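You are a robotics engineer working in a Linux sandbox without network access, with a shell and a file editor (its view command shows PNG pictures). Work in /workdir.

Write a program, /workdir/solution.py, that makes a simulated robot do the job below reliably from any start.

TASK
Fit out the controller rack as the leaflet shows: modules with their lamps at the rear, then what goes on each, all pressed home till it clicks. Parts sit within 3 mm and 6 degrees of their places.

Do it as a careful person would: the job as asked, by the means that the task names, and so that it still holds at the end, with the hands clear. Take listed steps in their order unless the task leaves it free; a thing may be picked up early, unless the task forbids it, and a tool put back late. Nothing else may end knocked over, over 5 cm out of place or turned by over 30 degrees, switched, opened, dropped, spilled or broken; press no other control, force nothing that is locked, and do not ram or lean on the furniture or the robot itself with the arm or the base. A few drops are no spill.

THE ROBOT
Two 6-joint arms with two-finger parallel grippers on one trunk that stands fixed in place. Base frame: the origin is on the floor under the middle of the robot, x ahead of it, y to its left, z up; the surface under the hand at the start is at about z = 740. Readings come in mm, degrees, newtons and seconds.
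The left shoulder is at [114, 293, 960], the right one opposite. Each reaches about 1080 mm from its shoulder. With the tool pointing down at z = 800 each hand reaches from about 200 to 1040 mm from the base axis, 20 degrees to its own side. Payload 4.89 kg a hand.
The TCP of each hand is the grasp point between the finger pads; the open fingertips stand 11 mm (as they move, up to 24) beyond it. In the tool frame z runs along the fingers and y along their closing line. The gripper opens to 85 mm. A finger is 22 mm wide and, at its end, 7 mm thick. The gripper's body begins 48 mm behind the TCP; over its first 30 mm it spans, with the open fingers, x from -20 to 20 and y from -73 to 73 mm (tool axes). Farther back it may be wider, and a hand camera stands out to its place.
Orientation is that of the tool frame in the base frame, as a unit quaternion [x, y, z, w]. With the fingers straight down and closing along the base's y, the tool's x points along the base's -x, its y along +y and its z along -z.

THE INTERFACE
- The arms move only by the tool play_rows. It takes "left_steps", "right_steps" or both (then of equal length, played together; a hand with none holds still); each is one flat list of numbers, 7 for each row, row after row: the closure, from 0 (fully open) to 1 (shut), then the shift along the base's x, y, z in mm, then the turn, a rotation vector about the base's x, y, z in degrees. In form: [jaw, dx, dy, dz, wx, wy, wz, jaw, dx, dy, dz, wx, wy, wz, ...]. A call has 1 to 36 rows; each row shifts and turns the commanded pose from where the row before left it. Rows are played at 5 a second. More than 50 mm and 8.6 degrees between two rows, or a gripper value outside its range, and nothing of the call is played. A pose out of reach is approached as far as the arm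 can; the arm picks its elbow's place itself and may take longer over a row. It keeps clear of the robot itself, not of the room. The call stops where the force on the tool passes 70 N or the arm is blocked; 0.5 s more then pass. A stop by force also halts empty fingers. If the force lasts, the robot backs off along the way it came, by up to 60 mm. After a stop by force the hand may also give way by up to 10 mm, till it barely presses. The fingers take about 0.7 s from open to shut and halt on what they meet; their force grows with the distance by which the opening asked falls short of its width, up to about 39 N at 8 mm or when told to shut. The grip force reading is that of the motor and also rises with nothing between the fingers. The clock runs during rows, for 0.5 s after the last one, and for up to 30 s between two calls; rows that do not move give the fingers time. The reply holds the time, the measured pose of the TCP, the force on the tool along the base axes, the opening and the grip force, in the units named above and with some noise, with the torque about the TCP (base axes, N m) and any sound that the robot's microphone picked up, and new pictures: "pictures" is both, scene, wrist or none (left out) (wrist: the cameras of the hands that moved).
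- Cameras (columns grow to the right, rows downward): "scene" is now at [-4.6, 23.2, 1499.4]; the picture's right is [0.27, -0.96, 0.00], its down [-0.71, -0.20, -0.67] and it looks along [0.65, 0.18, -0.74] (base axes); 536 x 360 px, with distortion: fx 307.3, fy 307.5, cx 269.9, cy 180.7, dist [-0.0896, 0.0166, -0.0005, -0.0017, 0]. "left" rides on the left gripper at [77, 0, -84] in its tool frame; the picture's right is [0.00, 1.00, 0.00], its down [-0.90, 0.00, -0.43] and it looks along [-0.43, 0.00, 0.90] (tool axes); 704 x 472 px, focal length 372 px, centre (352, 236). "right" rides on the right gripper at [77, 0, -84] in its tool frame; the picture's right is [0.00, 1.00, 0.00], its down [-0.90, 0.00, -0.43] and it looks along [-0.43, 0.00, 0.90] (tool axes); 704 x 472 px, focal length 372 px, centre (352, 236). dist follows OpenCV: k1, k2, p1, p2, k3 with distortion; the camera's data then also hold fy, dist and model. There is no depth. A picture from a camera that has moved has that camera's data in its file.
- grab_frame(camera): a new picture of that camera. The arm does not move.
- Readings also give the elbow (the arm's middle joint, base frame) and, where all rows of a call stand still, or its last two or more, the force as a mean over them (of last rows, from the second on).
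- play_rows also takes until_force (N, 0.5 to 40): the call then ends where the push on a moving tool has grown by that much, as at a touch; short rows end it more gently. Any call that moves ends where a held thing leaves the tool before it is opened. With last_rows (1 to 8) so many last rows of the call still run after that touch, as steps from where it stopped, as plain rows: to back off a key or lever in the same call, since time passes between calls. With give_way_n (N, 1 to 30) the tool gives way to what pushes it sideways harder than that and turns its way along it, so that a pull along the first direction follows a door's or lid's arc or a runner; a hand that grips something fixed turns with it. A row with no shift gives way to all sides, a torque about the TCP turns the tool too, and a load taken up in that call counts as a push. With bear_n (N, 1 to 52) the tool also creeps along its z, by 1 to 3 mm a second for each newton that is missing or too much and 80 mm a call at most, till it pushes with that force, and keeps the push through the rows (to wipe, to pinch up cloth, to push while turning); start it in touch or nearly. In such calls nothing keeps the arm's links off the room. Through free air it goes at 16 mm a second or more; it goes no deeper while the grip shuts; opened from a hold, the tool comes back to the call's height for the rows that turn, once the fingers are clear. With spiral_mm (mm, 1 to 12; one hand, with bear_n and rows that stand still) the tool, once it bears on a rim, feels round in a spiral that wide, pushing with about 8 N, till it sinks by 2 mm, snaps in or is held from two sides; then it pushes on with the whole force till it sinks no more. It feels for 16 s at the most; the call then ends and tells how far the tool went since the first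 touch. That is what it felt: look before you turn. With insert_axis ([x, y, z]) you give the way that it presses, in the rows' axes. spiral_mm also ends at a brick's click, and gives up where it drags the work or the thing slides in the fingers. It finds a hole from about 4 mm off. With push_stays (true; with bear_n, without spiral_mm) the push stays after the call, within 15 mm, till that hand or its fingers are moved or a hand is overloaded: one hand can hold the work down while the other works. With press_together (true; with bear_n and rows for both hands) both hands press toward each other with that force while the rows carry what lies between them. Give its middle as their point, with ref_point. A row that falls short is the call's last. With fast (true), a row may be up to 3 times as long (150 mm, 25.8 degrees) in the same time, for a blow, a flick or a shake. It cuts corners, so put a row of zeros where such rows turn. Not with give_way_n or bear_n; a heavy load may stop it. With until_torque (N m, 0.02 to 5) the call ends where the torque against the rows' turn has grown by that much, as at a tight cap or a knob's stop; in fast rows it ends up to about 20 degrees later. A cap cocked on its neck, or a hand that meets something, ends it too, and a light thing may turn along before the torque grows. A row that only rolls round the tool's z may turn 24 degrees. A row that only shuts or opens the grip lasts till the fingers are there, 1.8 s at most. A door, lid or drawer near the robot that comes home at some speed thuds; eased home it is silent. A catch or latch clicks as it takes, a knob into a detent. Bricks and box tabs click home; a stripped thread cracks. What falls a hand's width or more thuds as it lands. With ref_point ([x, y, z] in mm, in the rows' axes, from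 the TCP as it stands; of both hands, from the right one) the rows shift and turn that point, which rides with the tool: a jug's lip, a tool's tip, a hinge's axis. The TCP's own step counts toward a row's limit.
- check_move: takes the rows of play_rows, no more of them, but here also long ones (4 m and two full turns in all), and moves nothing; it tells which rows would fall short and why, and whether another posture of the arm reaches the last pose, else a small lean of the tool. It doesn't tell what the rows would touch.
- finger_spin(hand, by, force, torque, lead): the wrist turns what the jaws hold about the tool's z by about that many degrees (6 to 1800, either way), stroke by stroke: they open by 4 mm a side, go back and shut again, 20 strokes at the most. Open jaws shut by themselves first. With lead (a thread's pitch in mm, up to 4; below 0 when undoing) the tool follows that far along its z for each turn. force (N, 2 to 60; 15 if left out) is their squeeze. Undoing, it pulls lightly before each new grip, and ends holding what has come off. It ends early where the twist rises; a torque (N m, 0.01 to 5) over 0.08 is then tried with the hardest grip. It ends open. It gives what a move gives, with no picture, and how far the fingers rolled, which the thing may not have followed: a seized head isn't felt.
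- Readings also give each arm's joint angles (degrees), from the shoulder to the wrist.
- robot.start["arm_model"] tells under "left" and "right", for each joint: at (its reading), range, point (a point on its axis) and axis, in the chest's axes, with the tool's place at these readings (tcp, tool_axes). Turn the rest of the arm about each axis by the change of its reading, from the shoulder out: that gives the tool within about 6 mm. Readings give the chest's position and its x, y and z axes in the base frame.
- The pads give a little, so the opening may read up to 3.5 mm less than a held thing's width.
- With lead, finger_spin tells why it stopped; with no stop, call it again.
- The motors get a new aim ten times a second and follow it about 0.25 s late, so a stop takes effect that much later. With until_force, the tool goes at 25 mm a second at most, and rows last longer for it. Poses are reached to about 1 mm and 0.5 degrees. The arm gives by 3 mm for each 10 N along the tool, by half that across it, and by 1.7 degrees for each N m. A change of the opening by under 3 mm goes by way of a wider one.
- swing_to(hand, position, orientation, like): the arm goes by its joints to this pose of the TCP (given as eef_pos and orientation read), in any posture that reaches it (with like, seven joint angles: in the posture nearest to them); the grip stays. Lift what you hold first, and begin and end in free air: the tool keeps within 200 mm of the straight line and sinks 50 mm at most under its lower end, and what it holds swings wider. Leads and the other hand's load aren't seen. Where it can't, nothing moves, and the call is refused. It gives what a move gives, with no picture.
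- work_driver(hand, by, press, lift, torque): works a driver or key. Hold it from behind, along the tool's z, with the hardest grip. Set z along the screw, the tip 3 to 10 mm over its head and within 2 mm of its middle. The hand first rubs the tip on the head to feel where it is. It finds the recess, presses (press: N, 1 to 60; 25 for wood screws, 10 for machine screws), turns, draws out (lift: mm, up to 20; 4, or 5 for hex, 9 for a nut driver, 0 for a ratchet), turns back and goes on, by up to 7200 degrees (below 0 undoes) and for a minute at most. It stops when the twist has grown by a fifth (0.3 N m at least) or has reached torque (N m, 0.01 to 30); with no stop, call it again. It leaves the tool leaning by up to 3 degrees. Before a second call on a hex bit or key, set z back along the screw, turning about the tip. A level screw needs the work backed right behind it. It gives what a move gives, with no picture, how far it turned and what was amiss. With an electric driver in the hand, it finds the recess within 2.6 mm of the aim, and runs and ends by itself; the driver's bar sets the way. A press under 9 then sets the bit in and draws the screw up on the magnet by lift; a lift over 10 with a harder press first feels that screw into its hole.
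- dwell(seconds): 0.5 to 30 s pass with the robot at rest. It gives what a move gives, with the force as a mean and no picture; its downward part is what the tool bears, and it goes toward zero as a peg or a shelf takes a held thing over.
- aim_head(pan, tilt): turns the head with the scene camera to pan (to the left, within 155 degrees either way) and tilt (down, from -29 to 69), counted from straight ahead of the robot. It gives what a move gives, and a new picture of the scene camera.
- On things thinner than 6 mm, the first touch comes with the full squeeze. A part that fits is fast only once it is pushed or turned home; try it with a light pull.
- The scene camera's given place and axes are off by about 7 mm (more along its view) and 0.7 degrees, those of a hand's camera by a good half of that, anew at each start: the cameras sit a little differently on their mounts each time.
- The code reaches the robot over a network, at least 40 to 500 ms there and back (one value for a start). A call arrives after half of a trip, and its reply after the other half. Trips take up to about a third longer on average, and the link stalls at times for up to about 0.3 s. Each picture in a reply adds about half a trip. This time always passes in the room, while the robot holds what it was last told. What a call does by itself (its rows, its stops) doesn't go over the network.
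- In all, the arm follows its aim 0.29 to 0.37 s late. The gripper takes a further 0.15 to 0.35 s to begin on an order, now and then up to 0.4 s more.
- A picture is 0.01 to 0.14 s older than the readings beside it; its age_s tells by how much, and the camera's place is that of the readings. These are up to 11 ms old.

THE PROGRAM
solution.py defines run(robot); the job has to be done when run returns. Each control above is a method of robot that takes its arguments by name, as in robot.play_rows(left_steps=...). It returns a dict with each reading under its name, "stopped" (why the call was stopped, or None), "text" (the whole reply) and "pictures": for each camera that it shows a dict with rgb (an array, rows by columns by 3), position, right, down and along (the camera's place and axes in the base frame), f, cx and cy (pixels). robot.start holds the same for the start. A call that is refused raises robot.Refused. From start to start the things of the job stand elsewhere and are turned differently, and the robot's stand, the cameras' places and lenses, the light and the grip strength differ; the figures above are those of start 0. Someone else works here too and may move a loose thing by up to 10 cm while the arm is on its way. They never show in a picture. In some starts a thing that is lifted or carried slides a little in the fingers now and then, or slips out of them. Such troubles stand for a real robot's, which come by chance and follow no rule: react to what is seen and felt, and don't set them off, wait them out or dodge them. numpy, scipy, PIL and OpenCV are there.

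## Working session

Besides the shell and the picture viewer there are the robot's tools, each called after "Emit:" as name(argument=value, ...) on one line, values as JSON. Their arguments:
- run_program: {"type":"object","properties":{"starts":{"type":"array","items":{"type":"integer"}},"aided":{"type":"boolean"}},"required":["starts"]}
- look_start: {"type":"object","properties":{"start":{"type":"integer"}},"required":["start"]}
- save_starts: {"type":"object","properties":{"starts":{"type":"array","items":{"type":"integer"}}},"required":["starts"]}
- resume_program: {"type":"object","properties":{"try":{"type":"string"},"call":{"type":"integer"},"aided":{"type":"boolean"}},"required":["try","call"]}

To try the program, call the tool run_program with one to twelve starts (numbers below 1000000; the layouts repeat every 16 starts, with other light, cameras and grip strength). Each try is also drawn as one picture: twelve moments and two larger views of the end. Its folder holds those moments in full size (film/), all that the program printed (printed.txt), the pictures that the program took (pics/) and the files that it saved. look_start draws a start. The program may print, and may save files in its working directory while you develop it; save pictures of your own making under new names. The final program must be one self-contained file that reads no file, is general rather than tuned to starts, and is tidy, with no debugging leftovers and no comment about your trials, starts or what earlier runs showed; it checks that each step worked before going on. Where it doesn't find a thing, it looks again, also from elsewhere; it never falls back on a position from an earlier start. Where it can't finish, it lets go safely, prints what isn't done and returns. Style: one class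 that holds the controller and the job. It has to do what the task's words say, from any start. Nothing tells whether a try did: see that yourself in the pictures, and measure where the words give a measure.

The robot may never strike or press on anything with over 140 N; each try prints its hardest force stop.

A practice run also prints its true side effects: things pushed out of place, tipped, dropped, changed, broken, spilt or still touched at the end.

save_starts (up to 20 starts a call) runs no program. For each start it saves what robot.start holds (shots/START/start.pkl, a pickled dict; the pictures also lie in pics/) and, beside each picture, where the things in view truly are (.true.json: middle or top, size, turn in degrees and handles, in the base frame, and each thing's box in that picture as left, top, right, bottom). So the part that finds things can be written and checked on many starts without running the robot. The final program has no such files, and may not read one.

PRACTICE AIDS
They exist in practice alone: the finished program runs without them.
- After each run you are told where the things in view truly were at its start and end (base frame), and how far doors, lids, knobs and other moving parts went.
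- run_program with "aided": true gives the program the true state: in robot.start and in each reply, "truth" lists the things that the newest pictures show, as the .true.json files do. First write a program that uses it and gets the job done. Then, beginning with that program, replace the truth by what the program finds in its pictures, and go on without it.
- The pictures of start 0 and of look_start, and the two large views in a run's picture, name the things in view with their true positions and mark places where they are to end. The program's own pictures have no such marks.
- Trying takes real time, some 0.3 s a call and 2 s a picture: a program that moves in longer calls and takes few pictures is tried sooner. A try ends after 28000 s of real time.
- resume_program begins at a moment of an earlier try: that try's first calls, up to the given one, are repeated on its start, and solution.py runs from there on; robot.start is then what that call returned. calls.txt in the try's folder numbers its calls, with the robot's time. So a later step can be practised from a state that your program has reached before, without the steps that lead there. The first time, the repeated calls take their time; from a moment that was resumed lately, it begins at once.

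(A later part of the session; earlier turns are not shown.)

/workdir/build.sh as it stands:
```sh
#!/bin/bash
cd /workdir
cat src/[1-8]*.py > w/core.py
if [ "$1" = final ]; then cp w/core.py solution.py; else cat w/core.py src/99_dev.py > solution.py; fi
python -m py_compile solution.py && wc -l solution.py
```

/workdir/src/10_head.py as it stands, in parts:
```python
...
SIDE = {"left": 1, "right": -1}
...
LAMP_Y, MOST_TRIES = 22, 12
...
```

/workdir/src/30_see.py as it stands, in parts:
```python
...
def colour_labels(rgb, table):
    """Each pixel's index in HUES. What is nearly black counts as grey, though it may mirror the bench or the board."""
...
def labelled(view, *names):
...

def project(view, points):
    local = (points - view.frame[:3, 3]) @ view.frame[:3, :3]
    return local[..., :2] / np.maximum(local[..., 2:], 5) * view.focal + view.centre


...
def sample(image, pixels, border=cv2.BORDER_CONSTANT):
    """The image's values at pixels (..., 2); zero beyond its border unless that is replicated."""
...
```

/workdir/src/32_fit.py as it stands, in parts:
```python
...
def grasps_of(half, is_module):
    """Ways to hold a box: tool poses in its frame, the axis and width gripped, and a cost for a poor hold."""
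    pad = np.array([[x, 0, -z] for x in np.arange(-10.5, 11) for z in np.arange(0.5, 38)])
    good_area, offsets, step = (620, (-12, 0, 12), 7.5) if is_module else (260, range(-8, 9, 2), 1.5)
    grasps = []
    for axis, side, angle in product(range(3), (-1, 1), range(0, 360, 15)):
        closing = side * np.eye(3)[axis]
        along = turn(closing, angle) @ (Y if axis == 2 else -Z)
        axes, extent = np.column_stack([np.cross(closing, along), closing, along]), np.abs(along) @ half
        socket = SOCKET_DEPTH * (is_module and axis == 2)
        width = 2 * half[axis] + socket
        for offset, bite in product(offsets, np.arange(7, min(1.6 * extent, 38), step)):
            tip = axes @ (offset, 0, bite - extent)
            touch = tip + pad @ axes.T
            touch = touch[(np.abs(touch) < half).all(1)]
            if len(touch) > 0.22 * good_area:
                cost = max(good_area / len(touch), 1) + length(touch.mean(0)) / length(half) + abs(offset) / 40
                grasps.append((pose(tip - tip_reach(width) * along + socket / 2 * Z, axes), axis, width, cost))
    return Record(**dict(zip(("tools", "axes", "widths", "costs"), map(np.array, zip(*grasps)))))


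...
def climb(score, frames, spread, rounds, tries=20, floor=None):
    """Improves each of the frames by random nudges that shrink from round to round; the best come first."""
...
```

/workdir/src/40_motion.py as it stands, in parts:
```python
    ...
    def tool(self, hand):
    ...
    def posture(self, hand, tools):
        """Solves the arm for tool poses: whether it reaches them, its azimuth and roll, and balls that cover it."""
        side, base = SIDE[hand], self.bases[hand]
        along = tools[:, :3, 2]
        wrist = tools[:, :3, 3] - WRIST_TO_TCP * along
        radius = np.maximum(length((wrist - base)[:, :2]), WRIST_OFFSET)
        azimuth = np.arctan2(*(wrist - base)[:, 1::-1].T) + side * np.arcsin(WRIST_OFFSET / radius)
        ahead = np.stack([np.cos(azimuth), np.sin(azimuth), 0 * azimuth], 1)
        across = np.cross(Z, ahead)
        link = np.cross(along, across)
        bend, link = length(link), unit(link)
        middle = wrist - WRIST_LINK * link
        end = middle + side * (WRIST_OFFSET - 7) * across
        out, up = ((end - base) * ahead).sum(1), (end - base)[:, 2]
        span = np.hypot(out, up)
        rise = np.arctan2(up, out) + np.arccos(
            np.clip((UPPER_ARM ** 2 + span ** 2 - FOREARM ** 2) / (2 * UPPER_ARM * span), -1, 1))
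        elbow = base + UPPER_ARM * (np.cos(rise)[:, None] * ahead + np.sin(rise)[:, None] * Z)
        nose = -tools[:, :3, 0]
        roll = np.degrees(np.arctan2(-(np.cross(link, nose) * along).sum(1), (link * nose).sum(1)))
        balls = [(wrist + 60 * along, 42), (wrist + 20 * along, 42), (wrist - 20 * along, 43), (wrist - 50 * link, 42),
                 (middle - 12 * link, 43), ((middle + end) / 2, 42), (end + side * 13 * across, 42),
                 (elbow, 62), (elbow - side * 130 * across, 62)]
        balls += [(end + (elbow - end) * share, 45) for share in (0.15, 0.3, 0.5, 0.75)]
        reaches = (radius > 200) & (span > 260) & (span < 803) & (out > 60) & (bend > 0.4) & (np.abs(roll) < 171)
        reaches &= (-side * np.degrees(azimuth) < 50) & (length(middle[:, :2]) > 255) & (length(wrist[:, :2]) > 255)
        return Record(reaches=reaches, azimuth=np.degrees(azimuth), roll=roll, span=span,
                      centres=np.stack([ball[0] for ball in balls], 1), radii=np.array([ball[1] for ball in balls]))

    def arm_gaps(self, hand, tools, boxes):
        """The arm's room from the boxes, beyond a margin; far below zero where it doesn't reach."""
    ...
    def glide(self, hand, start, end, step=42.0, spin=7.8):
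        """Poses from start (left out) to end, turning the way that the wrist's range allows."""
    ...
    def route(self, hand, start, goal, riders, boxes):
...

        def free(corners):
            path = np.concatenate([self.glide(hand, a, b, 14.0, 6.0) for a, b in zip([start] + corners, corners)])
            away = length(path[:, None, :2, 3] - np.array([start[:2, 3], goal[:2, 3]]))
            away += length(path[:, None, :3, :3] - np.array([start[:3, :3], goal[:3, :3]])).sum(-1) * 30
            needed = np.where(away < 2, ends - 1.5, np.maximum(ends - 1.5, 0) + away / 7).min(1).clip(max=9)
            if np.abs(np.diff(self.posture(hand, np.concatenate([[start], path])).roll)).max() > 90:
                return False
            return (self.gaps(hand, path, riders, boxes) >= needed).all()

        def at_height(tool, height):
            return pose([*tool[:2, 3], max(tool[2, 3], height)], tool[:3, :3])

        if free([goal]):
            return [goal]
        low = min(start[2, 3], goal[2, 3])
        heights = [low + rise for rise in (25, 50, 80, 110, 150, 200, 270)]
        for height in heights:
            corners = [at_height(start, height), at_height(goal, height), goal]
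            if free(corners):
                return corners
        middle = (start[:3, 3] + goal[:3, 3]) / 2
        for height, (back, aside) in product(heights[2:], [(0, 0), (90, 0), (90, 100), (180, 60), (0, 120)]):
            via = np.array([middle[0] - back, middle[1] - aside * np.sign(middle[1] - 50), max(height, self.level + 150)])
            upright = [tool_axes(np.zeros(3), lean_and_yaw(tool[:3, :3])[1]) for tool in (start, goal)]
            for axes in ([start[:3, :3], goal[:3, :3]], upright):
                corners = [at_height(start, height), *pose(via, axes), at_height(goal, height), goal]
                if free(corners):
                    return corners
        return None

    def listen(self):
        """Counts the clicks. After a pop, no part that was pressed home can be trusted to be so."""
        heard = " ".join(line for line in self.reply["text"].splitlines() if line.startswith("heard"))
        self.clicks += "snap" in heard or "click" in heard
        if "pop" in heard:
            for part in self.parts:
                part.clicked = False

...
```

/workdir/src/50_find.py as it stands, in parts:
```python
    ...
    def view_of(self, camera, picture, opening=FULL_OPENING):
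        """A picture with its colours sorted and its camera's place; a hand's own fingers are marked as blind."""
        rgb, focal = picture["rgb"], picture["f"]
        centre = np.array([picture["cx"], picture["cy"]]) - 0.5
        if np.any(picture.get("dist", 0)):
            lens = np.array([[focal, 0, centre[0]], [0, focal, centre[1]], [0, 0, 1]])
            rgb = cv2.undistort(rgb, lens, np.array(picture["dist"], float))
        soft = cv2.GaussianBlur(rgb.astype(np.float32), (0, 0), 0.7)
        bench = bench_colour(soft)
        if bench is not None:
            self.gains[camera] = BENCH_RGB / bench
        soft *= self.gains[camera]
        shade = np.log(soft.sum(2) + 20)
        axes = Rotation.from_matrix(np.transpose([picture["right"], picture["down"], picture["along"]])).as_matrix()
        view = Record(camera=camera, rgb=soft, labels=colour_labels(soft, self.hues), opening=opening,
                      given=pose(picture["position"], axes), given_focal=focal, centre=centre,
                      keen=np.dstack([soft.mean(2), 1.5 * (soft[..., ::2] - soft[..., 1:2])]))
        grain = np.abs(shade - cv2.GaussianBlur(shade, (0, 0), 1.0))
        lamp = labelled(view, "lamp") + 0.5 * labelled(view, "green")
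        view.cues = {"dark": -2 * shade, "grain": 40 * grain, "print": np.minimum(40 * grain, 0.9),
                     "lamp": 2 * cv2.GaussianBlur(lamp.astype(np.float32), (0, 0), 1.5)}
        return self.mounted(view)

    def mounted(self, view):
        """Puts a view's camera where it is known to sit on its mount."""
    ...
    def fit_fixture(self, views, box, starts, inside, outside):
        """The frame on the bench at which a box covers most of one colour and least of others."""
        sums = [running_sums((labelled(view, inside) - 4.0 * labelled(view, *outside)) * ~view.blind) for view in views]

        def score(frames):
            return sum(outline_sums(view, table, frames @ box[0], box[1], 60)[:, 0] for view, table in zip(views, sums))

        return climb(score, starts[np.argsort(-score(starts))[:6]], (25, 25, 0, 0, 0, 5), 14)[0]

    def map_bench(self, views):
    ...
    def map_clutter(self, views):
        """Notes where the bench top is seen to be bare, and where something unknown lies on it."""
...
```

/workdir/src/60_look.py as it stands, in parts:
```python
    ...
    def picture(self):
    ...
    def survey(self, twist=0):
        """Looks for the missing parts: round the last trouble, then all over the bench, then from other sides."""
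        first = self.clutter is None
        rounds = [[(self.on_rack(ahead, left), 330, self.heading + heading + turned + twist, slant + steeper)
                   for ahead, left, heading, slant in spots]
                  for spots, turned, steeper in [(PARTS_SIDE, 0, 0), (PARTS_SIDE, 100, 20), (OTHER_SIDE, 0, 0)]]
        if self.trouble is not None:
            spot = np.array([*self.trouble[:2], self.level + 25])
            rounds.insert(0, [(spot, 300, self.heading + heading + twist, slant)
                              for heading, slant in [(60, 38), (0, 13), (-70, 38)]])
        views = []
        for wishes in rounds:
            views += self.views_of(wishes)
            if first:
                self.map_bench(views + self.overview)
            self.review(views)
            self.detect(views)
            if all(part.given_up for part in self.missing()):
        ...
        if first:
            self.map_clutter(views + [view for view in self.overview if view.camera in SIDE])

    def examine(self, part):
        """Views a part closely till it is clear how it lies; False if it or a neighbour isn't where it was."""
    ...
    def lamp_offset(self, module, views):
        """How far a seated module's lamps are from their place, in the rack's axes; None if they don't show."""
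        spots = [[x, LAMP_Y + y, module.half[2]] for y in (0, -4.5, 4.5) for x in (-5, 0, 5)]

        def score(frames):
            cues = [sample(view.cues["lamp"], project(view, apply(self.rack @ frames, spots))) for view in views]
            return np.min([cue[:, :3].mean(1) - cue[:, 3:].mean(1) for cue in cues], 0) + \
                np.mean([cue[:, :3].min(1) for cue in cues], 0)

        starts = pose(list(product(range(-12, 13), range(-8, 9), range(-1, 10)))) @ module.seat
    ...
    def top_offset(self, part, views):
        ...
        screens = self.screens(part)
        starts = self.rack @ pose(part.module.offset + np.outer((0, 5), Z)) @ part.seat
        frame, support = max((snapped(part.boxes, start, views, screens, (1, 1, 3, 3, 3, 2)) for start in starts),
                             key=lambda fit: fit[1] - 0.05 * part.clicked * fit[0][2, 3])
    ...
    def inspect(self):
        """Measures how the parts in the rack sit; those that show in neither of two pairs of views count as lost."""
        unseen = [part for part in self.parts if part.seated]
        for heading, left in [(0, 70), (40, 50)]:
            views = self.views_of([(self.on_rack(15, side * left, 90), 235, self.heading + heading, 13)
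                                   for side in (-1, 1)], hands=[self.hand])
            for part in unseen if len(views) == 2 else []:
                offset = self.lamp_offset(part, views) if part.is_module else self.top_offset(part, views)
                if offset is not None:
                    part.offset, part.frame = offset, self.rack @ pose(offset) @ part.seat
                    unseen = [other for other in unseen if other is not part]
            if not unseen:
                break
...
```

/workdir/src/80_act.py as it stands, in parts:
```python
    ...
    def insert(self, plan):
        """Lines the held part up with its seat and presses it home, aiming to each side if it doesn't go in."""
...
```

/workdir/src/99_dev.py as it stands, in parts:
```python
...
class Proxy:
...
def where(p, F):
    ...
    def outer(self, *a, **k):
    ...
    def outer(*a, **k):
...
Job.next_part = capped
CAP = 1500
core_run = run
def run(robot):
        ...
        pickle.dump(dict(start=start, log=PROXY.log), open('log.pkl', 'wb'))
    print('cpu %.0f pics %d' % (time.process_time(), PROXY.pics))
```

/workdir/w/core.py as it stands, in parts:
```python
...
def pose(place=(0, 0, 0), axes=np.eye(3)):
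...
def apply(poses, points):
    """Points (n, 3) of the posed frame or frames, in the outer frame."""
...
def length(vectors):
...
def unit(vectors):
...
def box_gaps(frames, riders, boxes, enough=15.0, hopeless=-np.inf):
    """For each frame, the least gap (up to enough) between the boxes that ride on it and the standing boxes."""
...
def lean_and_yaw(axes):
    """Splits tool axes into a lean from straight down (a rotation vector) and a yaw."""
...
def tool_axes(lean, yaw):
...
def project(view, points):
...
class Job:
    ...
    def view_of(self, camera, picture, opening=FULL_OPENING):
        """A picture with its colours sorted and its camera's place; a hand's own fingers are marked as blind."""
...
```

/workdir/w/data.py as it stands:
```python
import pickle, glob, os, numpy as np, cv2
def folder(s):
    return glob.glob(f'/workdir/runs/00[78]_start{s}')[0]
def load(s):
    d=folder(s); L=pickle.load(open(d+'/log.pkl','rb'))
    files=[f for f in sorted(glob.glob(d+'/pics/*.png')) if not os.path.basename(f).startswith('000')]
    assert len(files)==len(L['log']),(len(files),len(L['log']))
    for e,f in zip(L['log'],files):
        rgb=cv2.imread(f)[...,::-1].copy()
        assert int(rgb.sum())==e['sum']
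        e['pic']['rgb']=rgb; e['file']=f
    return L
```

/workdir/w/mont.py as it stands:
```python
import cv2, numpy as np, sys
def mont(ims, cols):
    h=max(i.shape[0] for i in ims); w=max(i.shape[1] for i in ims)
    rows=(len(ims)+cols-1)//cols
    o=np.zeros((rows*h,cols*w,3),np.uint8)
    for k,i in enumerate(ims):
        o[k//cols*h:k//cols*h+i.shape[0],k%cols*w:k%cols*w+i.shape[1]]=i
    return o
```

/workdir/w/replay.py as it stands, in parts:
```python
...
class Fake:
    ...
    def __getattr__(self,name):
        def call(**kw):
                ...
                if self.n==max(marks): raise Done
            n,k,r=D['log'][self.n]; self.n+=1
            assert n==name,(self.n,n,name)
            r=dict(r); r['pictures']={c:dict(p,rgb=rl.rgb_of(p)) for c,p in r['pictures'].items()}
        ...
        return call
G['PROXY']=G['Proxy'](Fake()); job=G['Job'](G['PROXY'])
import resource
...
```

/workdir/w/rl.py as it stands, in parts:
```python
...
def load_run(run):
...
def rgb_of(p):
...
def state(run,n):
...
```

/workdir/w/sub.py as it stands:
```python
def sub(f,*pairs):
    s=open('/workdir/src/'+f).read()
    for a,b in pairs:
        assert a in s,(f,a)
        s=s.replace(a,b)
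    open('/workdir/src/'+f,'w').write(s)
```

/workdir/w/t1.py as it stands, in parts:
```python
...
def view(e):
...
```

View /tmp/a.png

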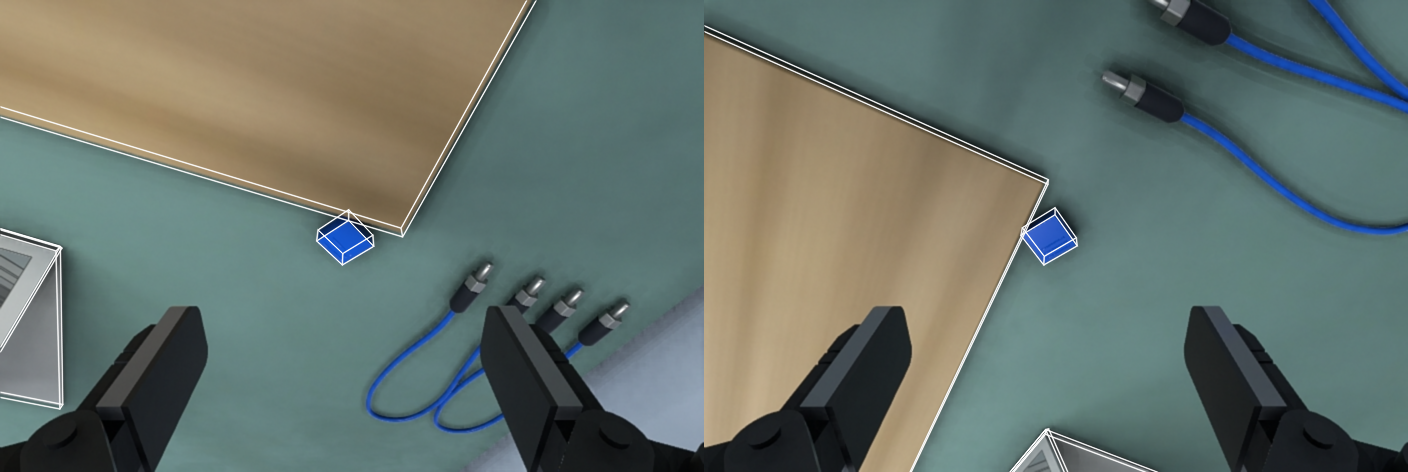

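```bash
cd /workdir/w; export OMP_NUM_THREADS=1; grep "rack t" ../runs/013_start9/trace.txt | cut -c1-330 | sed -n 5,8p; cat > t18.py <<'EOF'
from rl import *
j,L=state('013_start9',420); D=load_run('013_start9')
V=[j.view_of(q['cam'],dict(q,rgb=rgb_of(q))) for q in D['pics'] if 416<q['call']<=420]
rows=[]
for v in V:
    m=j.parts[2]; c=project(v,apply(j.rack@m.seat,[[0,LAMP_Y,31]]))[0].astype(int)
    im=np.clip(v.rgb*1.3,0,255).astype(np.uint8); cue=cv2.cvtColor(np.clip(v.cues['lamp']*120,0,255).astype(np.uint8),cv2.COLOR_GRAY2RGB)
    out=[]
    for a in (im,cue):
        a=cv2.resize(a[c[1]-35:c[1]+35,c[0]-60:c[0]+60],None,fx=5,fy=5,interpolation=cv2.INTER_NEAREST)
        for mm in j.parts[:6]:
            for p in project(v,apply(j.rack@mm.seat,[[x,LAMP_Y,31] for x in (-5,0,5)])):
                cv2.circle(a,tuple(((p-c+(60.5,35.5))*5).astype(int).tolist()),2,(255,0,0),-1)
        out.append(a)
    rows.append(np.hstack(out))
cv2.imwrite('/tmp/a.png',np.vstack(rows)[...,::-1])
EOF
python t18.py
```

```text
 614.3 c234 p64   rack t 0.7 pow[-0.3,-0.2,0.6]/0.0,0.0,0,0 pro[-0.1,0.0,1.0]/0.2,0.0,0,0 inp[-0.2,0.0,1.3]/0.4,0.0,0,0 out[0.1,0.1,1.0]/-0.4,0.0,0,0 ana[-0.2,-0.3,1.5]/-0.2,0.0,0,0
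1118.3 c392 p104   rack t 0.7 pow[-0.3,-0.1,-0.2]/0.0,0.0,0,0 pro[-0.2,-0.3,0.9]/0.2,0.0,0,0 inp[0.1,0.0,0.3]/0.4,0.0,0,0 out[-0.1,0.1,0.2]/-0.4,0.0,0,0 ana[-0.2,-0.0,0.7]/-0.2,0.0,0,0 cou[1.0,-0.7,0.9]/0.0,0.0,0,1
1188.9 c420 p111   rack t 0.8 pow[-0.2,-0.1,0.9]/0.0,0.0,0,0 pro[-0.0,0.0,0.9]/0.2,0.0,0,0 inp[0.6,2.5,-1.6]/0.4,0.0,0,0 out[-0.0,0.1,0.9]/-0.4,0.0,0,0 ana[-0.3,-0.1,0.8]/-0.2,0.0,0,0 cou[0.3,-0.9,1.7]/0.0,0.0,0,1 ter[-0.2,0.3,-0.0]/-0.6,0.0,0,0
1230.3 c441 p113   rack t 1.0 pow[-0.1,-0.0,1.0]/0.0,0.0,0,0 pro[-0.2,0.2,0.6]/0.2,0.0,0,0 inp[0.7,2.3,-1.3]/0.4,0.0,0,0 out[-0.3,0.2,0.5]/-0.4,0.0,0,0 ana[-0.0,0.1,0.2]/-0.2,0.0,0,0 cou[-0.0,-1.0,1.8]/0.0,0.0,0,1 ter[-0.2,0.2,-0.2]/0.4,0.0,0,0
```

View /tmp/a.png

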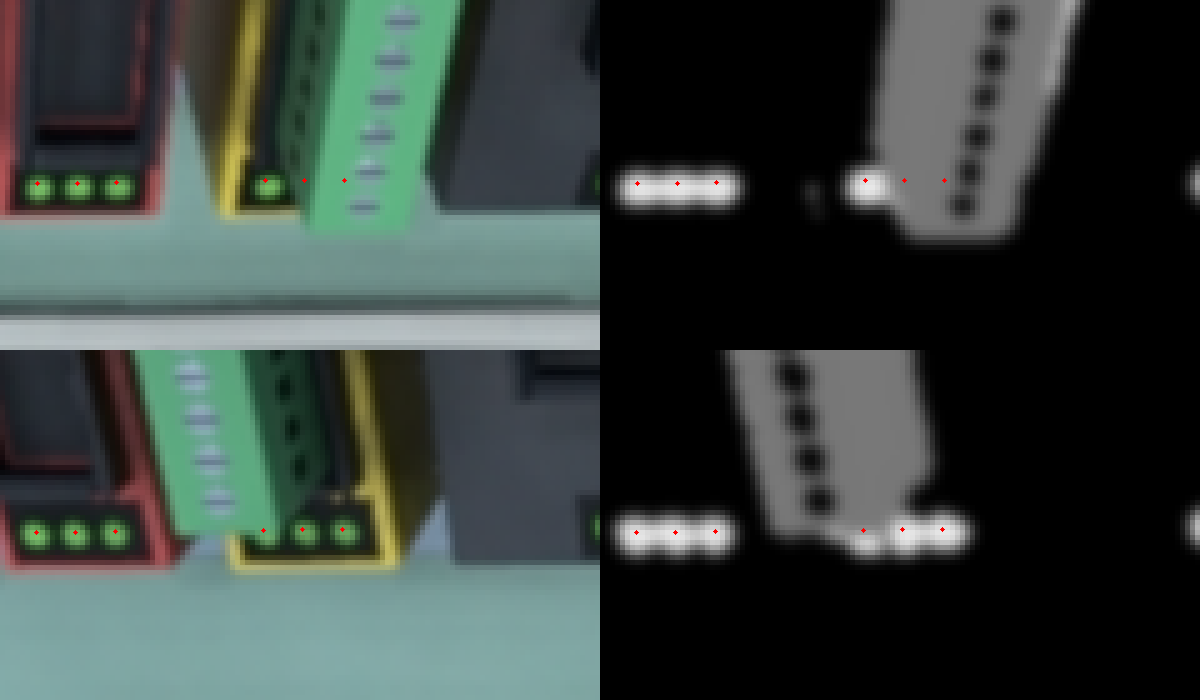

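```bash
cd /workdir; grep -n "keen\|cues\|\.rgb\b" src/*.py w/off.py | cut -c1-170; cat w/off.py | head -60; sed -n '/^def pad_places/,/^def rack_in/p' src/30_see.py
```

```text
src/30_see.py:69:    strength, pixels = -tones(view.rgb)[..., 1], []
src/32_fit.py:112:        values, clear = sample(view.cues[cue], pixels), clear.all(1)
src/32_fit.py:148:    rise = length(sample(view.keen, lines + 0.7 * across[:, None]) - sample(view.keen, lines - 0.7 * across[:, None]))
src/32_fit.py:208:        return np.dstack([np.sqrt(length(np.gradient(view.keen, axis=axis)) + 1) for axis in (0, 1)])
src/50_find.py:20:                      keen=np.dstack([soft.mean(2), 1.5 * (soft[..., ::2] - soft[..., 1:2])]))
src/50_find.py:23:        view.cues = {"dark": -2 * shade, "grain": 40 * grain, "print": np.minimum(40 * grain, 0.9),
src/60_look.py:139:            cues = [sample(view.cues["lamp"], project(view, apply(self.rack @ frames, spots))) for view in views]
src/60_look.py:140:            return np.min([cue[:, :3].mean(1) - cue[:, 3:].mean(1) for cue in cues], 0) + \
src/60_look.py:141:                np.mean([cue[:, :3].min(1) for cue in cues], 0)
w/off.py:16:    im=np.clip(v.rgb,0,255).astype(np.uint8) if im is None else im
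import sys,time; sys.path.insert(0,'/workdir/w')
exec(compile(open('/workdir/w/core.py').read(),'/workdir/w/core.py','exec'))
from data import *
from mont import mont
def setup(s):
    L=load(s); st=pickle.load(open(f'/workdir/shots/{s}/start.pkl','rb')); j=Job(Record(start=st))
    V=[j.view_of(e['h'],e['pic']) for e in L['log']]
    for h in ('right','left'):
        sg=[(v,rack_in(v,740)) for v,e in zip(V,L['log']) if e['h']==h]
        j.calibrate(h,[x for x in sg if x[1]])
    j.heading=0.
    for v,e in zip(V,L['log']): j.mounted(v); v.tag=e['tag']
    return L,j,V,st
def yaw(F): return np.degrees(np.arctan2(F[1,0],F[0,0]))
def draw(v,boxes,col=(255,255,255),im=None):
    im=np.clip(v.rgb,0,255).astype(np.uint8) if im is None else im
    for F,h in boxes:
        uv=np.clip(project(v,apply(F,CORNERS*h)),-3000,3000)
        for a,b in EDGES: cv2.line(im,tuple((uv[a]*16).astype(int)),tuple((uv[b]*16).astype(int)),col,1,cv2.LINE_AA,4)
    return im
def compare(p,T):
    c=p.frame[:3,3]+(3*p.frame[:3,2] if p.is_module else 0)
    t=min([t for t in T if t['name']==p.name],key=lambda t:length(c-t['centre']))
    dy=wrapped(yaw(p.frame)-t['yaw']); dy=dy if p.is_module else wrapped(2*dy)/2
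    return c-t['centre'],dy,angle_to(p.frame[:3,2],Z),t['tilt']
def pad_places(view, height):
    """The middles of all blobs that might be the rack's contact pads, as pixels and on the pads' level."""
    gold = cv2.morphologyEx(labelled(view, "board", "yellow", "lamp", "green").astype(np.uint8), cv2.MORPH_CLOSE, None)
    count, blobs, stats, middles = cv2.connectedComponentsWithStats(gold)
    strength, pixels = -tones(view.rgb)[..., 1], []
    for blob in range(1, count):
        left, top, wide, high, area = stats[blob]
        ray = on_level(view, middles[blob], height) - view.frame[:3, 3]
        window = np.s_[max(top - 4, 0):top + high + 4, max(left - 4, 0):left + wide + 4]
        size = area * (ray @ view.frame[:3, 2]) ** 3 / -ray[2] / view.focal ** 2
        whole = blobs[window].shape == (high + 8, wide + 8) and not view.blind[window].any()
        if whole and 0.3 < size / PAD_AREA < 1.5:
            near = cv2.dilate((blobs[window] == blob).astype(np.uint8), None, iterations=3)
            low, full = np.median(strength[window][near == 0]), np.median(strength[window][blobs[window] == blob])
            moments = cv2.moments(np.clip((strength[window] - low) / (full - low) * 2 - 0.3, 0, 1) * near)
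            pixels.append(np.array([moments["m10"], moments["m01"]]) / max(moments["m00"], 1e-6) + (left - 4, top - 4))
    pixels = np.reshape(pixels, (-1, 2))
    return pixels, on_level(view, pixels, height)


def rack_in(view, level):
```

```bash
cd /workdir; cp -r src w/src_v3; python - <<'EOF'
import sys; sys.path.insert(0,'w')
from sub import sub
sub('30_see.py',
('''def project(view, points):''','''def cue_picture(view, cue):
    """How strongly each pixel shows a cue: a lamp, darkness, fine grain, or print."""
    if cue == "lamp":
        return 2 * cv2.GaussianBlur(np.float32(labelled(view, "lamp") + 0.5 * labelled(view, "green")), (0, 0), 1.5)
    shade = np.log(view.rgb @ np.ones(3, np.float32) + 20)
    if cue == "dark":
        return -2 * shade
    grain = 40 * np.abs(shade - cv2.GaussianBlur(shade, (0, 0), 1.0))
    return grain if cue == "grain" else np.minimum(grain, 0.9)


def contrast(steps):
    """How much steps of colour stand out; those of hue count for more than those of brightness."""
    return length(steps @ np.float32([[1 / 3, 1.5, 0], [1 / 3, -1.5, -1.5], [1 / 3, 0, 1.5]]))


def project(view, points):'''))
sub('32_fit.py',
('sample(view.cues[cue], pixels)','sample(cue_picture(view, cue), pixels)'),
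('rise = length(sample(view.keen, lines + 0.7 * across[:, None]) - sample(view.keen, lines - 0.7 * across[:, None]))',
 'rise = contrast(sample(view.rgb, lines + 0.7 * across[:, None]) - sample(view.rgb, lines - 0.7 * across[:, None]))'),
('np.sqrt(length(np.gradient(view.keen, axis=axis)) + 1)','np.sqrt(contrast(np.gradient(view.rgb, axis=axis)) + 1)'),
('(620, (-12, 0, 12), 7.5) if is_module else (260, range(-8, 9, 2), 1.5)','(620, (0, 12), 7.5) if is_module else (260, (0, 2, 4, 6, 8, 11, 14), 1.5)'),
('product(offsets, np.arange(7,','product(np.union1d(offsets, np.negative(offsets)), np.arange(7,'),
)
sub('50_find.py',
('''        shade = np.log(soft.sum(2) + 20)
''',''),
('''        view = Record(camera=camera, rgb=soft, labels=colour_labels(soft, self.hues), opening=opening,
                      given=pose(picture["position"], axes), given_focal=focal, centre=centre,
                      keen=np.dstack([soft.mean(2), 1.5 * (soft[..., ::2] - soft[..., 1:2])]))
        grain = np.abs(shade - cv2.GaussianBlur(shade, (0, 0), 1.0))
        lamp = labelled(view, "lamp") + 0.5 * labelled(view, "green")
        view.cues = {"dark": -2 * shade, "grain": 40 * grain, "print": np.minimum(40 * grain, 0.9),
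                     "lamp": 2 * cv2.GaussianBlur(lamp.astype(np.float32), (0, 0), 1.5)}
        return self.mounted(view)
''','''        return self.mounted(Record(camera=camera, rgb=soft, labels=colour_labels(soft, self.hues), opening=opening,
                                   given=pose(picture["position"], axes), given_focal=focal, centre=centre))
'''))
sub('60_look.py',
('''        spots = [[x, LAMP_Y + y, module.half[2]] for y in (0, -4.5, 4.5) for x in (-5, 0, 5)]

        def score(frames):
            cues = [sample(view.cues["lamp"], project(view, apply(self.rack @ frames, spots))) for view in views]
            return np.min([cue[:, :3].mean(1) - cue[:, 3:].mean(1) for cue in cues], 0) + \\
                np.mean([cue[:, :3].min(1) for cue in cues], 0)
''','''        spots = [[x, LAMP_Y + y, module.half[2] + 1] for y in (0, -4.5, 4.5) for x in (-5, 0, 5)]
        lamps = [(view, cue_picture(view, "lamp")) for view in views]

        def score(frames):
            cues = np.array([sample(lit, project(view, apply(self.rack @ frames, spots))) for view, lit in lamps])
            return (cues[..., :3].mean(2) - cues[..., 3:].mean(2)).min(0) + cues[..., :3].min(2).mean(0)
'''),
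('''        starts = self.rack @ pose(part.module.offset + np.outer((0, 5), Z)) @ part.seat
''','''        starts = [self.rack @ pose(lean * part.module.offset + up * Z) @ part.seat for lean in (0, 1) for up in (0, 5)]
'''),
('''        """Measures how the parts in the rack sit; those that show in neither of two pairs of views count as lost."""
''','''        """Measures how the parts in the rack sit; those that show in neither of two pairs of views count as lost.

        What stands on a module may hide its lamps, and tells better than they do how both sit.
        """
'''),
('''                if offset is not None:
                    part.offset, part.frame = offset, self.rack @ pose(offset) @ part.seat
                    unseen = [other for other in unseen if other is not part]
''','''                for met in [] if offset is None else [part] if part.is_module else [part, part.module]:
                    met.offset = offset if met is part else offset * (0.8, 0.8, 0)
                    met.frame = self.rack @ pose(met.offset) @ met.seat
                    unseen = [other for other in unseen if other is not met]
'''),
('''            self.map_clutter(views + [view for view in self.overview if view.camera in SIDE])
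''','''            self.map_clutter(views + [view for view in self.overview if view.camera in SIDE])
            self.overview.clear()
'''))
s=open('src/40_motion.py').read()
a=s.index('        def free(corners):'); b=s.index('    def listen(self):')
s=s[:a]+'''        def free(corners):
            path = np.concatenate([self.glide(hand, a, b, 14.0, 6.0) for a, b in zip([start] + corners, corners)])
            away = length(path[:, None, :2, 3] - np.array([start[:2, 3], goal[:2, 3]]))
            away += length(path[:, None, :3, :3] - np.array([start[:3, :3], goal[:3, :3]])).sum(-1) * 30
            needed = np.where(away < 2, ends - 1.5, np.maximum(ends - 1.5, 0) + away / 7).min(1).clip(max=9)
            rolls = self.posture(hand, np.concatenate([[start], path])).roll
            if np.abs(np.diff(rolls)).max() > 90 or (self.arm_gaps(hand, path, boxes) < needed).any():
                return False
            return (box_gaps(path, riders, boxes) >= needed).all()

        return next(filter(free, self.ways(hand, start, goal)), None)

    def ways(self, hand, start, goal):
        """Ways from start to goal as lists of corners, the plainest first."""
        def up_from(tool, height, inward=0):
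            """Straight up as far as the arm reaches, then on to the full height that much nearer to the shoulder."""
            tools = pose(np.outer(np.linspace(0, max(height - tool[2, 3], 0), 12), Z)) @ tool
            top = tools[np.cumprod(self.posture(hand, tools[1:]).reaches).sum()]
            nearer = pose(inward * unit((self.bases[hand] - tool[:3, 3]) * (1, 1, 0))) @ tools[-1]
            return [top, nearer] if inward else [top]

        yield [goal]
        heights = min(start[2, 3], goal[2, 3]) + np.array([25, 50, 80, 110, 150, 200, 270])
        for (first, last), height in product([(0, 0), (80, 0), (0, 80), (80, 80), (170, 170)], heights):
            yield [*up_from(start, height, first), *up_from(goal, height, last)[::-1], goal]
        middle = (start[:3, 3] + goal[:3, 3]) / 2
        upright = [tool_axes(np.zeros(3), lean_and_yaw(tool[:3, :3])[1]) for tool in (start, goal)]
        for height, (back, aside) in product(heights[2:], [(0, 0), (90, 0), (90, 100), (180, 60), (0, 120)]):
            via = middle[0] - back, middle[1] - aside * np.sign(middle[1] - 50), max(height, self.level + 150)
            for axes in ([start[:3, :3], goal[:3, :3]], upright):
                yield [*up_from(start, height), *pose(via, axes), *up_from(goal, height), goal]

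'''+s[b:]
old=s[s.index('        balls = [(wrist + 60'):s.index('        reaches = (radius')]
s=s.replace(old,'''        balls = [(wrist + 60 * along, 42), (wrist + 20 * along, 45), (wrist - 20 * along, 50), (wrist - 50 * link, 50),
                 (middle - 12 * link, 58), ((middle + end) / 2, 62), (end + side * 13 * across, 70),
                 (elbow, 62), (elbow - side * 130 * across, 62)]
        balls += [(end + (elbow - end) * share, 62) for share in (0.15, 0.3, 0.5, 0.75)]
''')
open('src/40_motion.py','w').write(s)
EOF
./build.sh; cd w; export OMP_NUM_THREADS=1; python t15.py 013_start7:202 013_start9:155 013_start9:246 | grep -v " up "; (python t9.py 0 1 2 3 4 5 6 7 > /tmp/a.txt &  python t9.py 8 9 10 11 12 13 14 15 > /tmp/b.txt; wait); cat /tmp/a.txt /tmp/b.txt
```

```text
1710 solution.py
013_start7 202 output module [691. 329. 815.] [ 645. -179.  890.] ends [-10.1   6.7]
  route [[691.0, 329.0, 925.0], [645.0, -179.0, 919.0], [645.0, -179.0, 890.0]] 0.2 s
013_start9 155 output module [644. 328. 817.] [ 745. -179.  891.] ends [14.2  6.8]
  route [[644.0, 328.0, 857.0], [745.0, -179.0, 927.0], [745.0, -179.0, 891.0]] 0.2 s
013_start9 246 counter module [939. 237. 812.] [583. -54. 812.] ends [13.6 14. ]
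  route [[939.0, 237.0, 866.0], [583.0, -54.0, 962.0], [583.0, -54.0, 812.0]] 0.2 s
Still running in the background as job /tmp/bash_jobs.1000/965afe4750c4 (pid 20166).
```

```bash
cat /tmp/a.txt /tmp/b.txt; ps aux --sort=-%cpu | head -5 | cut -c1-150
```

```text
0 t 30 n 13 
    terminal l bench c10.0 w34 o50 r44 ask60 tilt 30/60 tip [-2.  0.  1.]
1 t 23 n 14 
    for power module: analogue l bench c4.6 w56 o72 r66 ask30 tilt 26/30 tip [-2.  0. -4.] 
    analogue r HOME c4.3 w56 o72 r66 ask15 tilt 15/15 tip [-1.  0. -4.] 
    counter  r HOME c3.6 w56 o72 r66 ask15 tilt 15/15 tip [-1.  0. -4.] 
    terminal l bench c10.7 w34 o50 r44 ask30 tilt 60/30 tip [-6.  0. -2.] 
    terminal l HOME c6.6 w12 o28 r17 ask15 tilt 15/15 tip [0. 2. 0.]
2 t 37 n 16 
    output m l bench c5.7 w56 o72 r66 ask105 tilt 15/15 tip [  1.   0. -13.] 
    output m l bench c9.1 w56 o72 r66 ask60 tilt 30/60 tip [-3.  0. 12.] 
    analogue r HOME c4.3 w56 o72 r66 ask0 tilt 0/0 tip [0. 0. 2.] 
    counter  l bench c4.0 w56 o72 r66 ask0 tilt 0/0 tip [ 0.  0. -6.] 
    counter  r HOME c4.3 w56 o72 r66 ask15 tilt 15/15 tip [-1.  0. -4.] 
    terminal r HOME c3.5 w12 o28 r22 ask0 tilt 0/0 tip [0. 0. 1.] 
    terminal r HOME c4.7 w34 o50 r44 ask0 tilt 0/0 tip [0. 0. 1.] 
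    terminal r HOME c4.2 w34 o50 r44 ask0 tilt 0/0 tip [ 0.  0. -2.] 
    terminal r HOME c4.2 w34 o50 r44 ask0 tilt 0/0 tip [ 0.  0. -2.] 
    memory c r HOME c3.7 w10 o26 r20 ask0 tilt 0/0 tip [0. 0. 1.] 
    power co l bench c7.9 w24 o40 r34 ask45 tilt 45/45 tip [7. 0. 2.]
3 t 37 n 14 
    terminal l bench c3.9 w22 o38 r32 ask90 tilt 0/0 tip [-1.  0.  0.] 
    terminal r bench c10.7 w34 o50 r44 ask30 tilt 60/30 tip [ 6.  0. -2.] 
    terminal r HOME c4.3 w34 o50 r44 ask0 tilt 0/0 tip [ 0.  0. -2.]
4 t 13 n 12
5 t 34 n 14 
    terminal l bench c5.9 w34 o50 r44 ask105 tilt 15/15 tip [0. 0. 6.] 
    terminal r bench c10.9 w34 o50 r44 ask30 tilt 60/30 tip [ 5.  0. -3.] 
    terminal r HOME c3.5 w12 o28 r22 ask0 tilt 0/0 tip [0. 0. 0.] 
    terminal r HOME c4.4 w34 o50 r44 ask0 tilt 0/0 tip [0. 0. 0.] 
    terminal r HOME c5.1 w34 o50 r44 ask15 tilt 15/15 tip [-6.  0.  2.] 
    power co l HOME c6.2 w24 o40 r34 ask30 tilt 30/30 tip [-5.  0.  3.]
6 t 51 n 12 
    analogue r HOME c4.4 w56 o72 r66 ask0 tilt 0/0 tip [0. 0. 9.] 
    counter  r HOME c3.6 w56 o72 r66 ask15 tilt 15/15 tip [-1.  0. -4.] 
    terminal r HOME c3.4 w12 o28 r22 ask0 tilt 0/0 tip [0. 0. 0.]
7 t 41 n 16 
    input mo l bench c4.1 w56 o72 r66 ask90 tilt 0/0 tip [-3.  0.  0.] 
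    input mo r bench c9.0 w56 o72 r66 ask60 tilt 30/60 tip [-4.  0. -2.] 
    input mo r HOME c3.6 w56 o72 r66 ask0 tilt 0/0 tip [0. 0. 2.] 
    memory c l bench c7.6 w22 o31 r32 ask90 tilt 0/0 tip [ 0. -2. 11.] 
    memory c r bench c12.0 w22 o38 r32 ask30 tilt 60/30 tip [ 0.  6. -1.] 
    memory c r HOME c3.7 w10 o26 r20 ask0 tilt 0/0 tip [0. 0. 1.] 
    power co r HOME c3.7 w14 o30 r24 ask0 tilt 0/0 tip [0. 0. 1.]
8 t 22 n 12
9 t 25 n 13 
    input mo r HOME c4.2 w56 o72 r66 ask0 tilt 0/0 tip [0. 0. 2.] 
    output m r HOME c3.6 w56 o72 r66 ask15 tilt 15/15 tip [-1.  0. -4.] 
    analogue r HOME c3.6 w56 o72 r66 ask15 tilt 15/15 tip [-1.  0. -4.] 
    counter  l bench c4.0 w22 o38 r32 ask0 tilt 0/0 tip [ 0.  0. -6.] 
    counter  r HOME c4.3 w56 o72 r66 ask15 tilt 15/15 tip [-1.  0. -4.] 
    terminal r HOME c4.9 w34 o50 r44 ask0 tilt 0/0 tip [ 0.  0. -2.] 
    memory c r HOME c3.7 w10 o26 r20 ask0 tilt 0/0 tip [0. 0. 1.] 
    power co r HOME c3.6 w14 o30 r24 ask0 tilt 0/0 tip [0. 0. 1.]
10 t 22 n 12
11 t 19 n 12 
    power co l HOME c6.1 w14 o30 r24 ask30 tilt 30/30 tip [0. 5. 4.]
12 t 22 n 12
13 t 21 n 13 
    output m l bench c3.7 w22 o38 r32 ask15 tilt 15/15 tip [0. 0. 0.]
14 t 19 n 12
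15 t 29 n 14 
    output m l bench c4.8 w56 o72 r66 ask30 tilt 30/30 tip [-2.  0. -4.] 
    power co l bench c9.1 w24 o40 r34 ask60 tilt 30/60 tip [-1.  0.  1.]
USER       PID %CPU %MEM    VSZ   RSS TTY      STAT START   TIME COMMAND
root         1  0.7  0.3  69056 14284 ?        S<Ll 17:34   2:51 /process_api --firecracker-init --addr 0.0.0.0:2024 --max-ws-buffer-size 32768 --bloc
root     19992  0.3  0.0      0     0 ?        I    23:21   0:03 [kdamond.0]
root        48  0.1  0.0      0     0 ?        S    17:34   0:39 [kswapd0]
```

```bash
cd /workdir/w; export OMP_NUM_THREADS=1; python - <<'EOF'
s=open('mem.py').read()
s=s.replace("""            n,k,r=D['log'][self.n]; self.n+=1
""","""            if name=='play_rows' and D['log'][self.n][0]!=name: return self.last
            while D['log'][self.n][0]!=name: self.n+=1
            n,k,r=D['log'][self.n]; self.n+=1
            if name=='play_rows': self.last=r
""").replace("G['PROXY']=","mv=G['Job'].move; G['Job'].move=lambda *a,**k: mv(*a,**k) or True\nG['PROXY']=")
open('mem.py','w').write(s)
EOF
python mem.py 013_start8 52
```

```text
begin (112, 113)
map_bench 1.0 s (184, 232)
calibrate 0.2 s (193, 232)
calibrate 0.1 s (219, 232)
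map_bench 7.7 s (245, 368)
detect 93.2 s (299, 368)
map_clutter 0.2 s (299, 368)
plan 0.5 s (167, 368)
 105.5 c45 p22   fit power module [848.0, 392.0, 774.0] yaw 70 tilt 0 | err [-0.9, -0.6, -0.3] dyaw -0.1 true tilt 0 q 0.85 ev 1.65
 105.5 c45 p22   fit terminal block [509.0, 14.0, 751.0] yaw -97 tilt 0 | err [0.6, -1.1, -0.3] dyaw 0.5 true tilt 0 q 0.82 ev 1.44
 105.5 c45 p22   fit terminal block [475.0, 382.0, 751.0] yaw -61 tilt 0 | err [-1.5, -1.2, -0.3] dyaw 0.3 true tilt 0 q 0.80 ev 0.56
 105.5 c45 p22   fit power connector [606.0, 314.0, 759.0] yaw -101 tilt 0 | err [-1.5, -0.6, -0.3] dyaw -0.8 true tilt 0 q 0.82 ev 1.22
 105.5 c45 p22   fit processor module [753.0, 139.0, 777.0] yaw 1 tilt 8 | err [-1.1, -0.3, -0.6] dyaw 0.1 true tilt 10 q 0.68 ev 1.69
 105.5 c45 p22   fit input module [681.0, 238.0, 778.0] yaw -90 tilt 1 | err [-1.9, -0.3, -4.1] dyaw -0.3 true tilt 0 q 0.68 ev 1.18
 105.5 c45 p22   fit output module [653.0, 390.0, 782.0] yaw 162 tilt 0 | err [-0.9, -0.9, -0.3] dyaw -0.1 true tilt 0 q 0.76 ev 1.75
 105.5 c45 p22   fit analogue module [652.0, 105.0, 782.0] yaw 145 tilt 0 | err [-0.8, -0.6, -0.3] dyaw -0.8 true tilt 0 q 0.79 ev 1.60
 105.5 c45 p22   fit counter module [706.0, 360.0, 782.0] yaw -12 tilt 0 | err [-0.2, -0.4, -0.3] dyaw -0.0 true tilt 0 q 0.68 ev 1.80
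 105.5 c45 p22   fit terminal block [608.0, 202.0, 759.0] yaw -29 tilt 0 | err [-1.2, -0.9, -0.3] dyaw 0.0 true tilt 0 q 0.79 ev 0.41
 105.5 c45 p22   fit terminal block [549.0, 306.0, 759.0] yaw -23 tilt 0 | err [-1.3, -1.1, -0.3] dyaw -1.9 true tilt 0 q 0.64 ev 0.63
 105.5 c45 p22   fit memory cartridge [494.0, 490.0, 751.0] yaw -65 tilt 0 | err [-1.0, -0.9, -0.3] dyaw 3.0 true tilt 0 q 0.72 ev 0.00
 114.2 c49 p24   fit power module [849.0, 392.0, 774.0] yaw 70 tilt 0 | err [0.1, -0.9, -0.3] dyaw 0.0 true tilt 0 q 0.96 ev 1.82
```

```bash
cd /workdir; python - <<'EOF'
import sys; sys.path.insert(0,'w')
from sub import sub
sub('50_find.py',('''        return climb(score, starts[np.argsort(-score(starts))[:6]], (25, 25, 0, 0, 0, 5), 14)[0]
''','''        scores = np.concatenate([score(some) for some in np.array_split(starts, 12)])
        return climb(score, starts[np.argsort(-scores)[:6]], (25, 25, 0, 0, 0, 5), 14)[0]
'''))
sub('99_dev.py',('CAP = 1500','CAP = 2400'),("print('cpu %.0f pics %d' % (time.process_time(), PROXY.pics))","import resource; print('cpu %.0f pics %d rss %d' % (time.process_time(), PROXY.pics, resource.getrusage(resource.RUSAGE_SELF).ru_maxrss // 1024))"))
EOF
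./build.sh; cd w; OMP_NUM_THREADS=1 python mem.py 013_start7 46 | head -8
```

```text
1711 solution.py
begin (115, 115)
map_bench 0.8 s (176, 176)
calibrate 0.1 s (195, 195)
calibrate 0.2 s (223, 223)
map_bench 6.8 s (265, 312)
detect 19.7 s (295, 312)
map_clutter 0.2 s (295, 312)
 164.8 c45 p22   fit processor module [589.0, 117.0, 782.0] yaw 13 tilt 0 | err [0.0, 0.3, -0.1] dyaw 0.6 true tilt 0 q 0.90 ev 1.77
```

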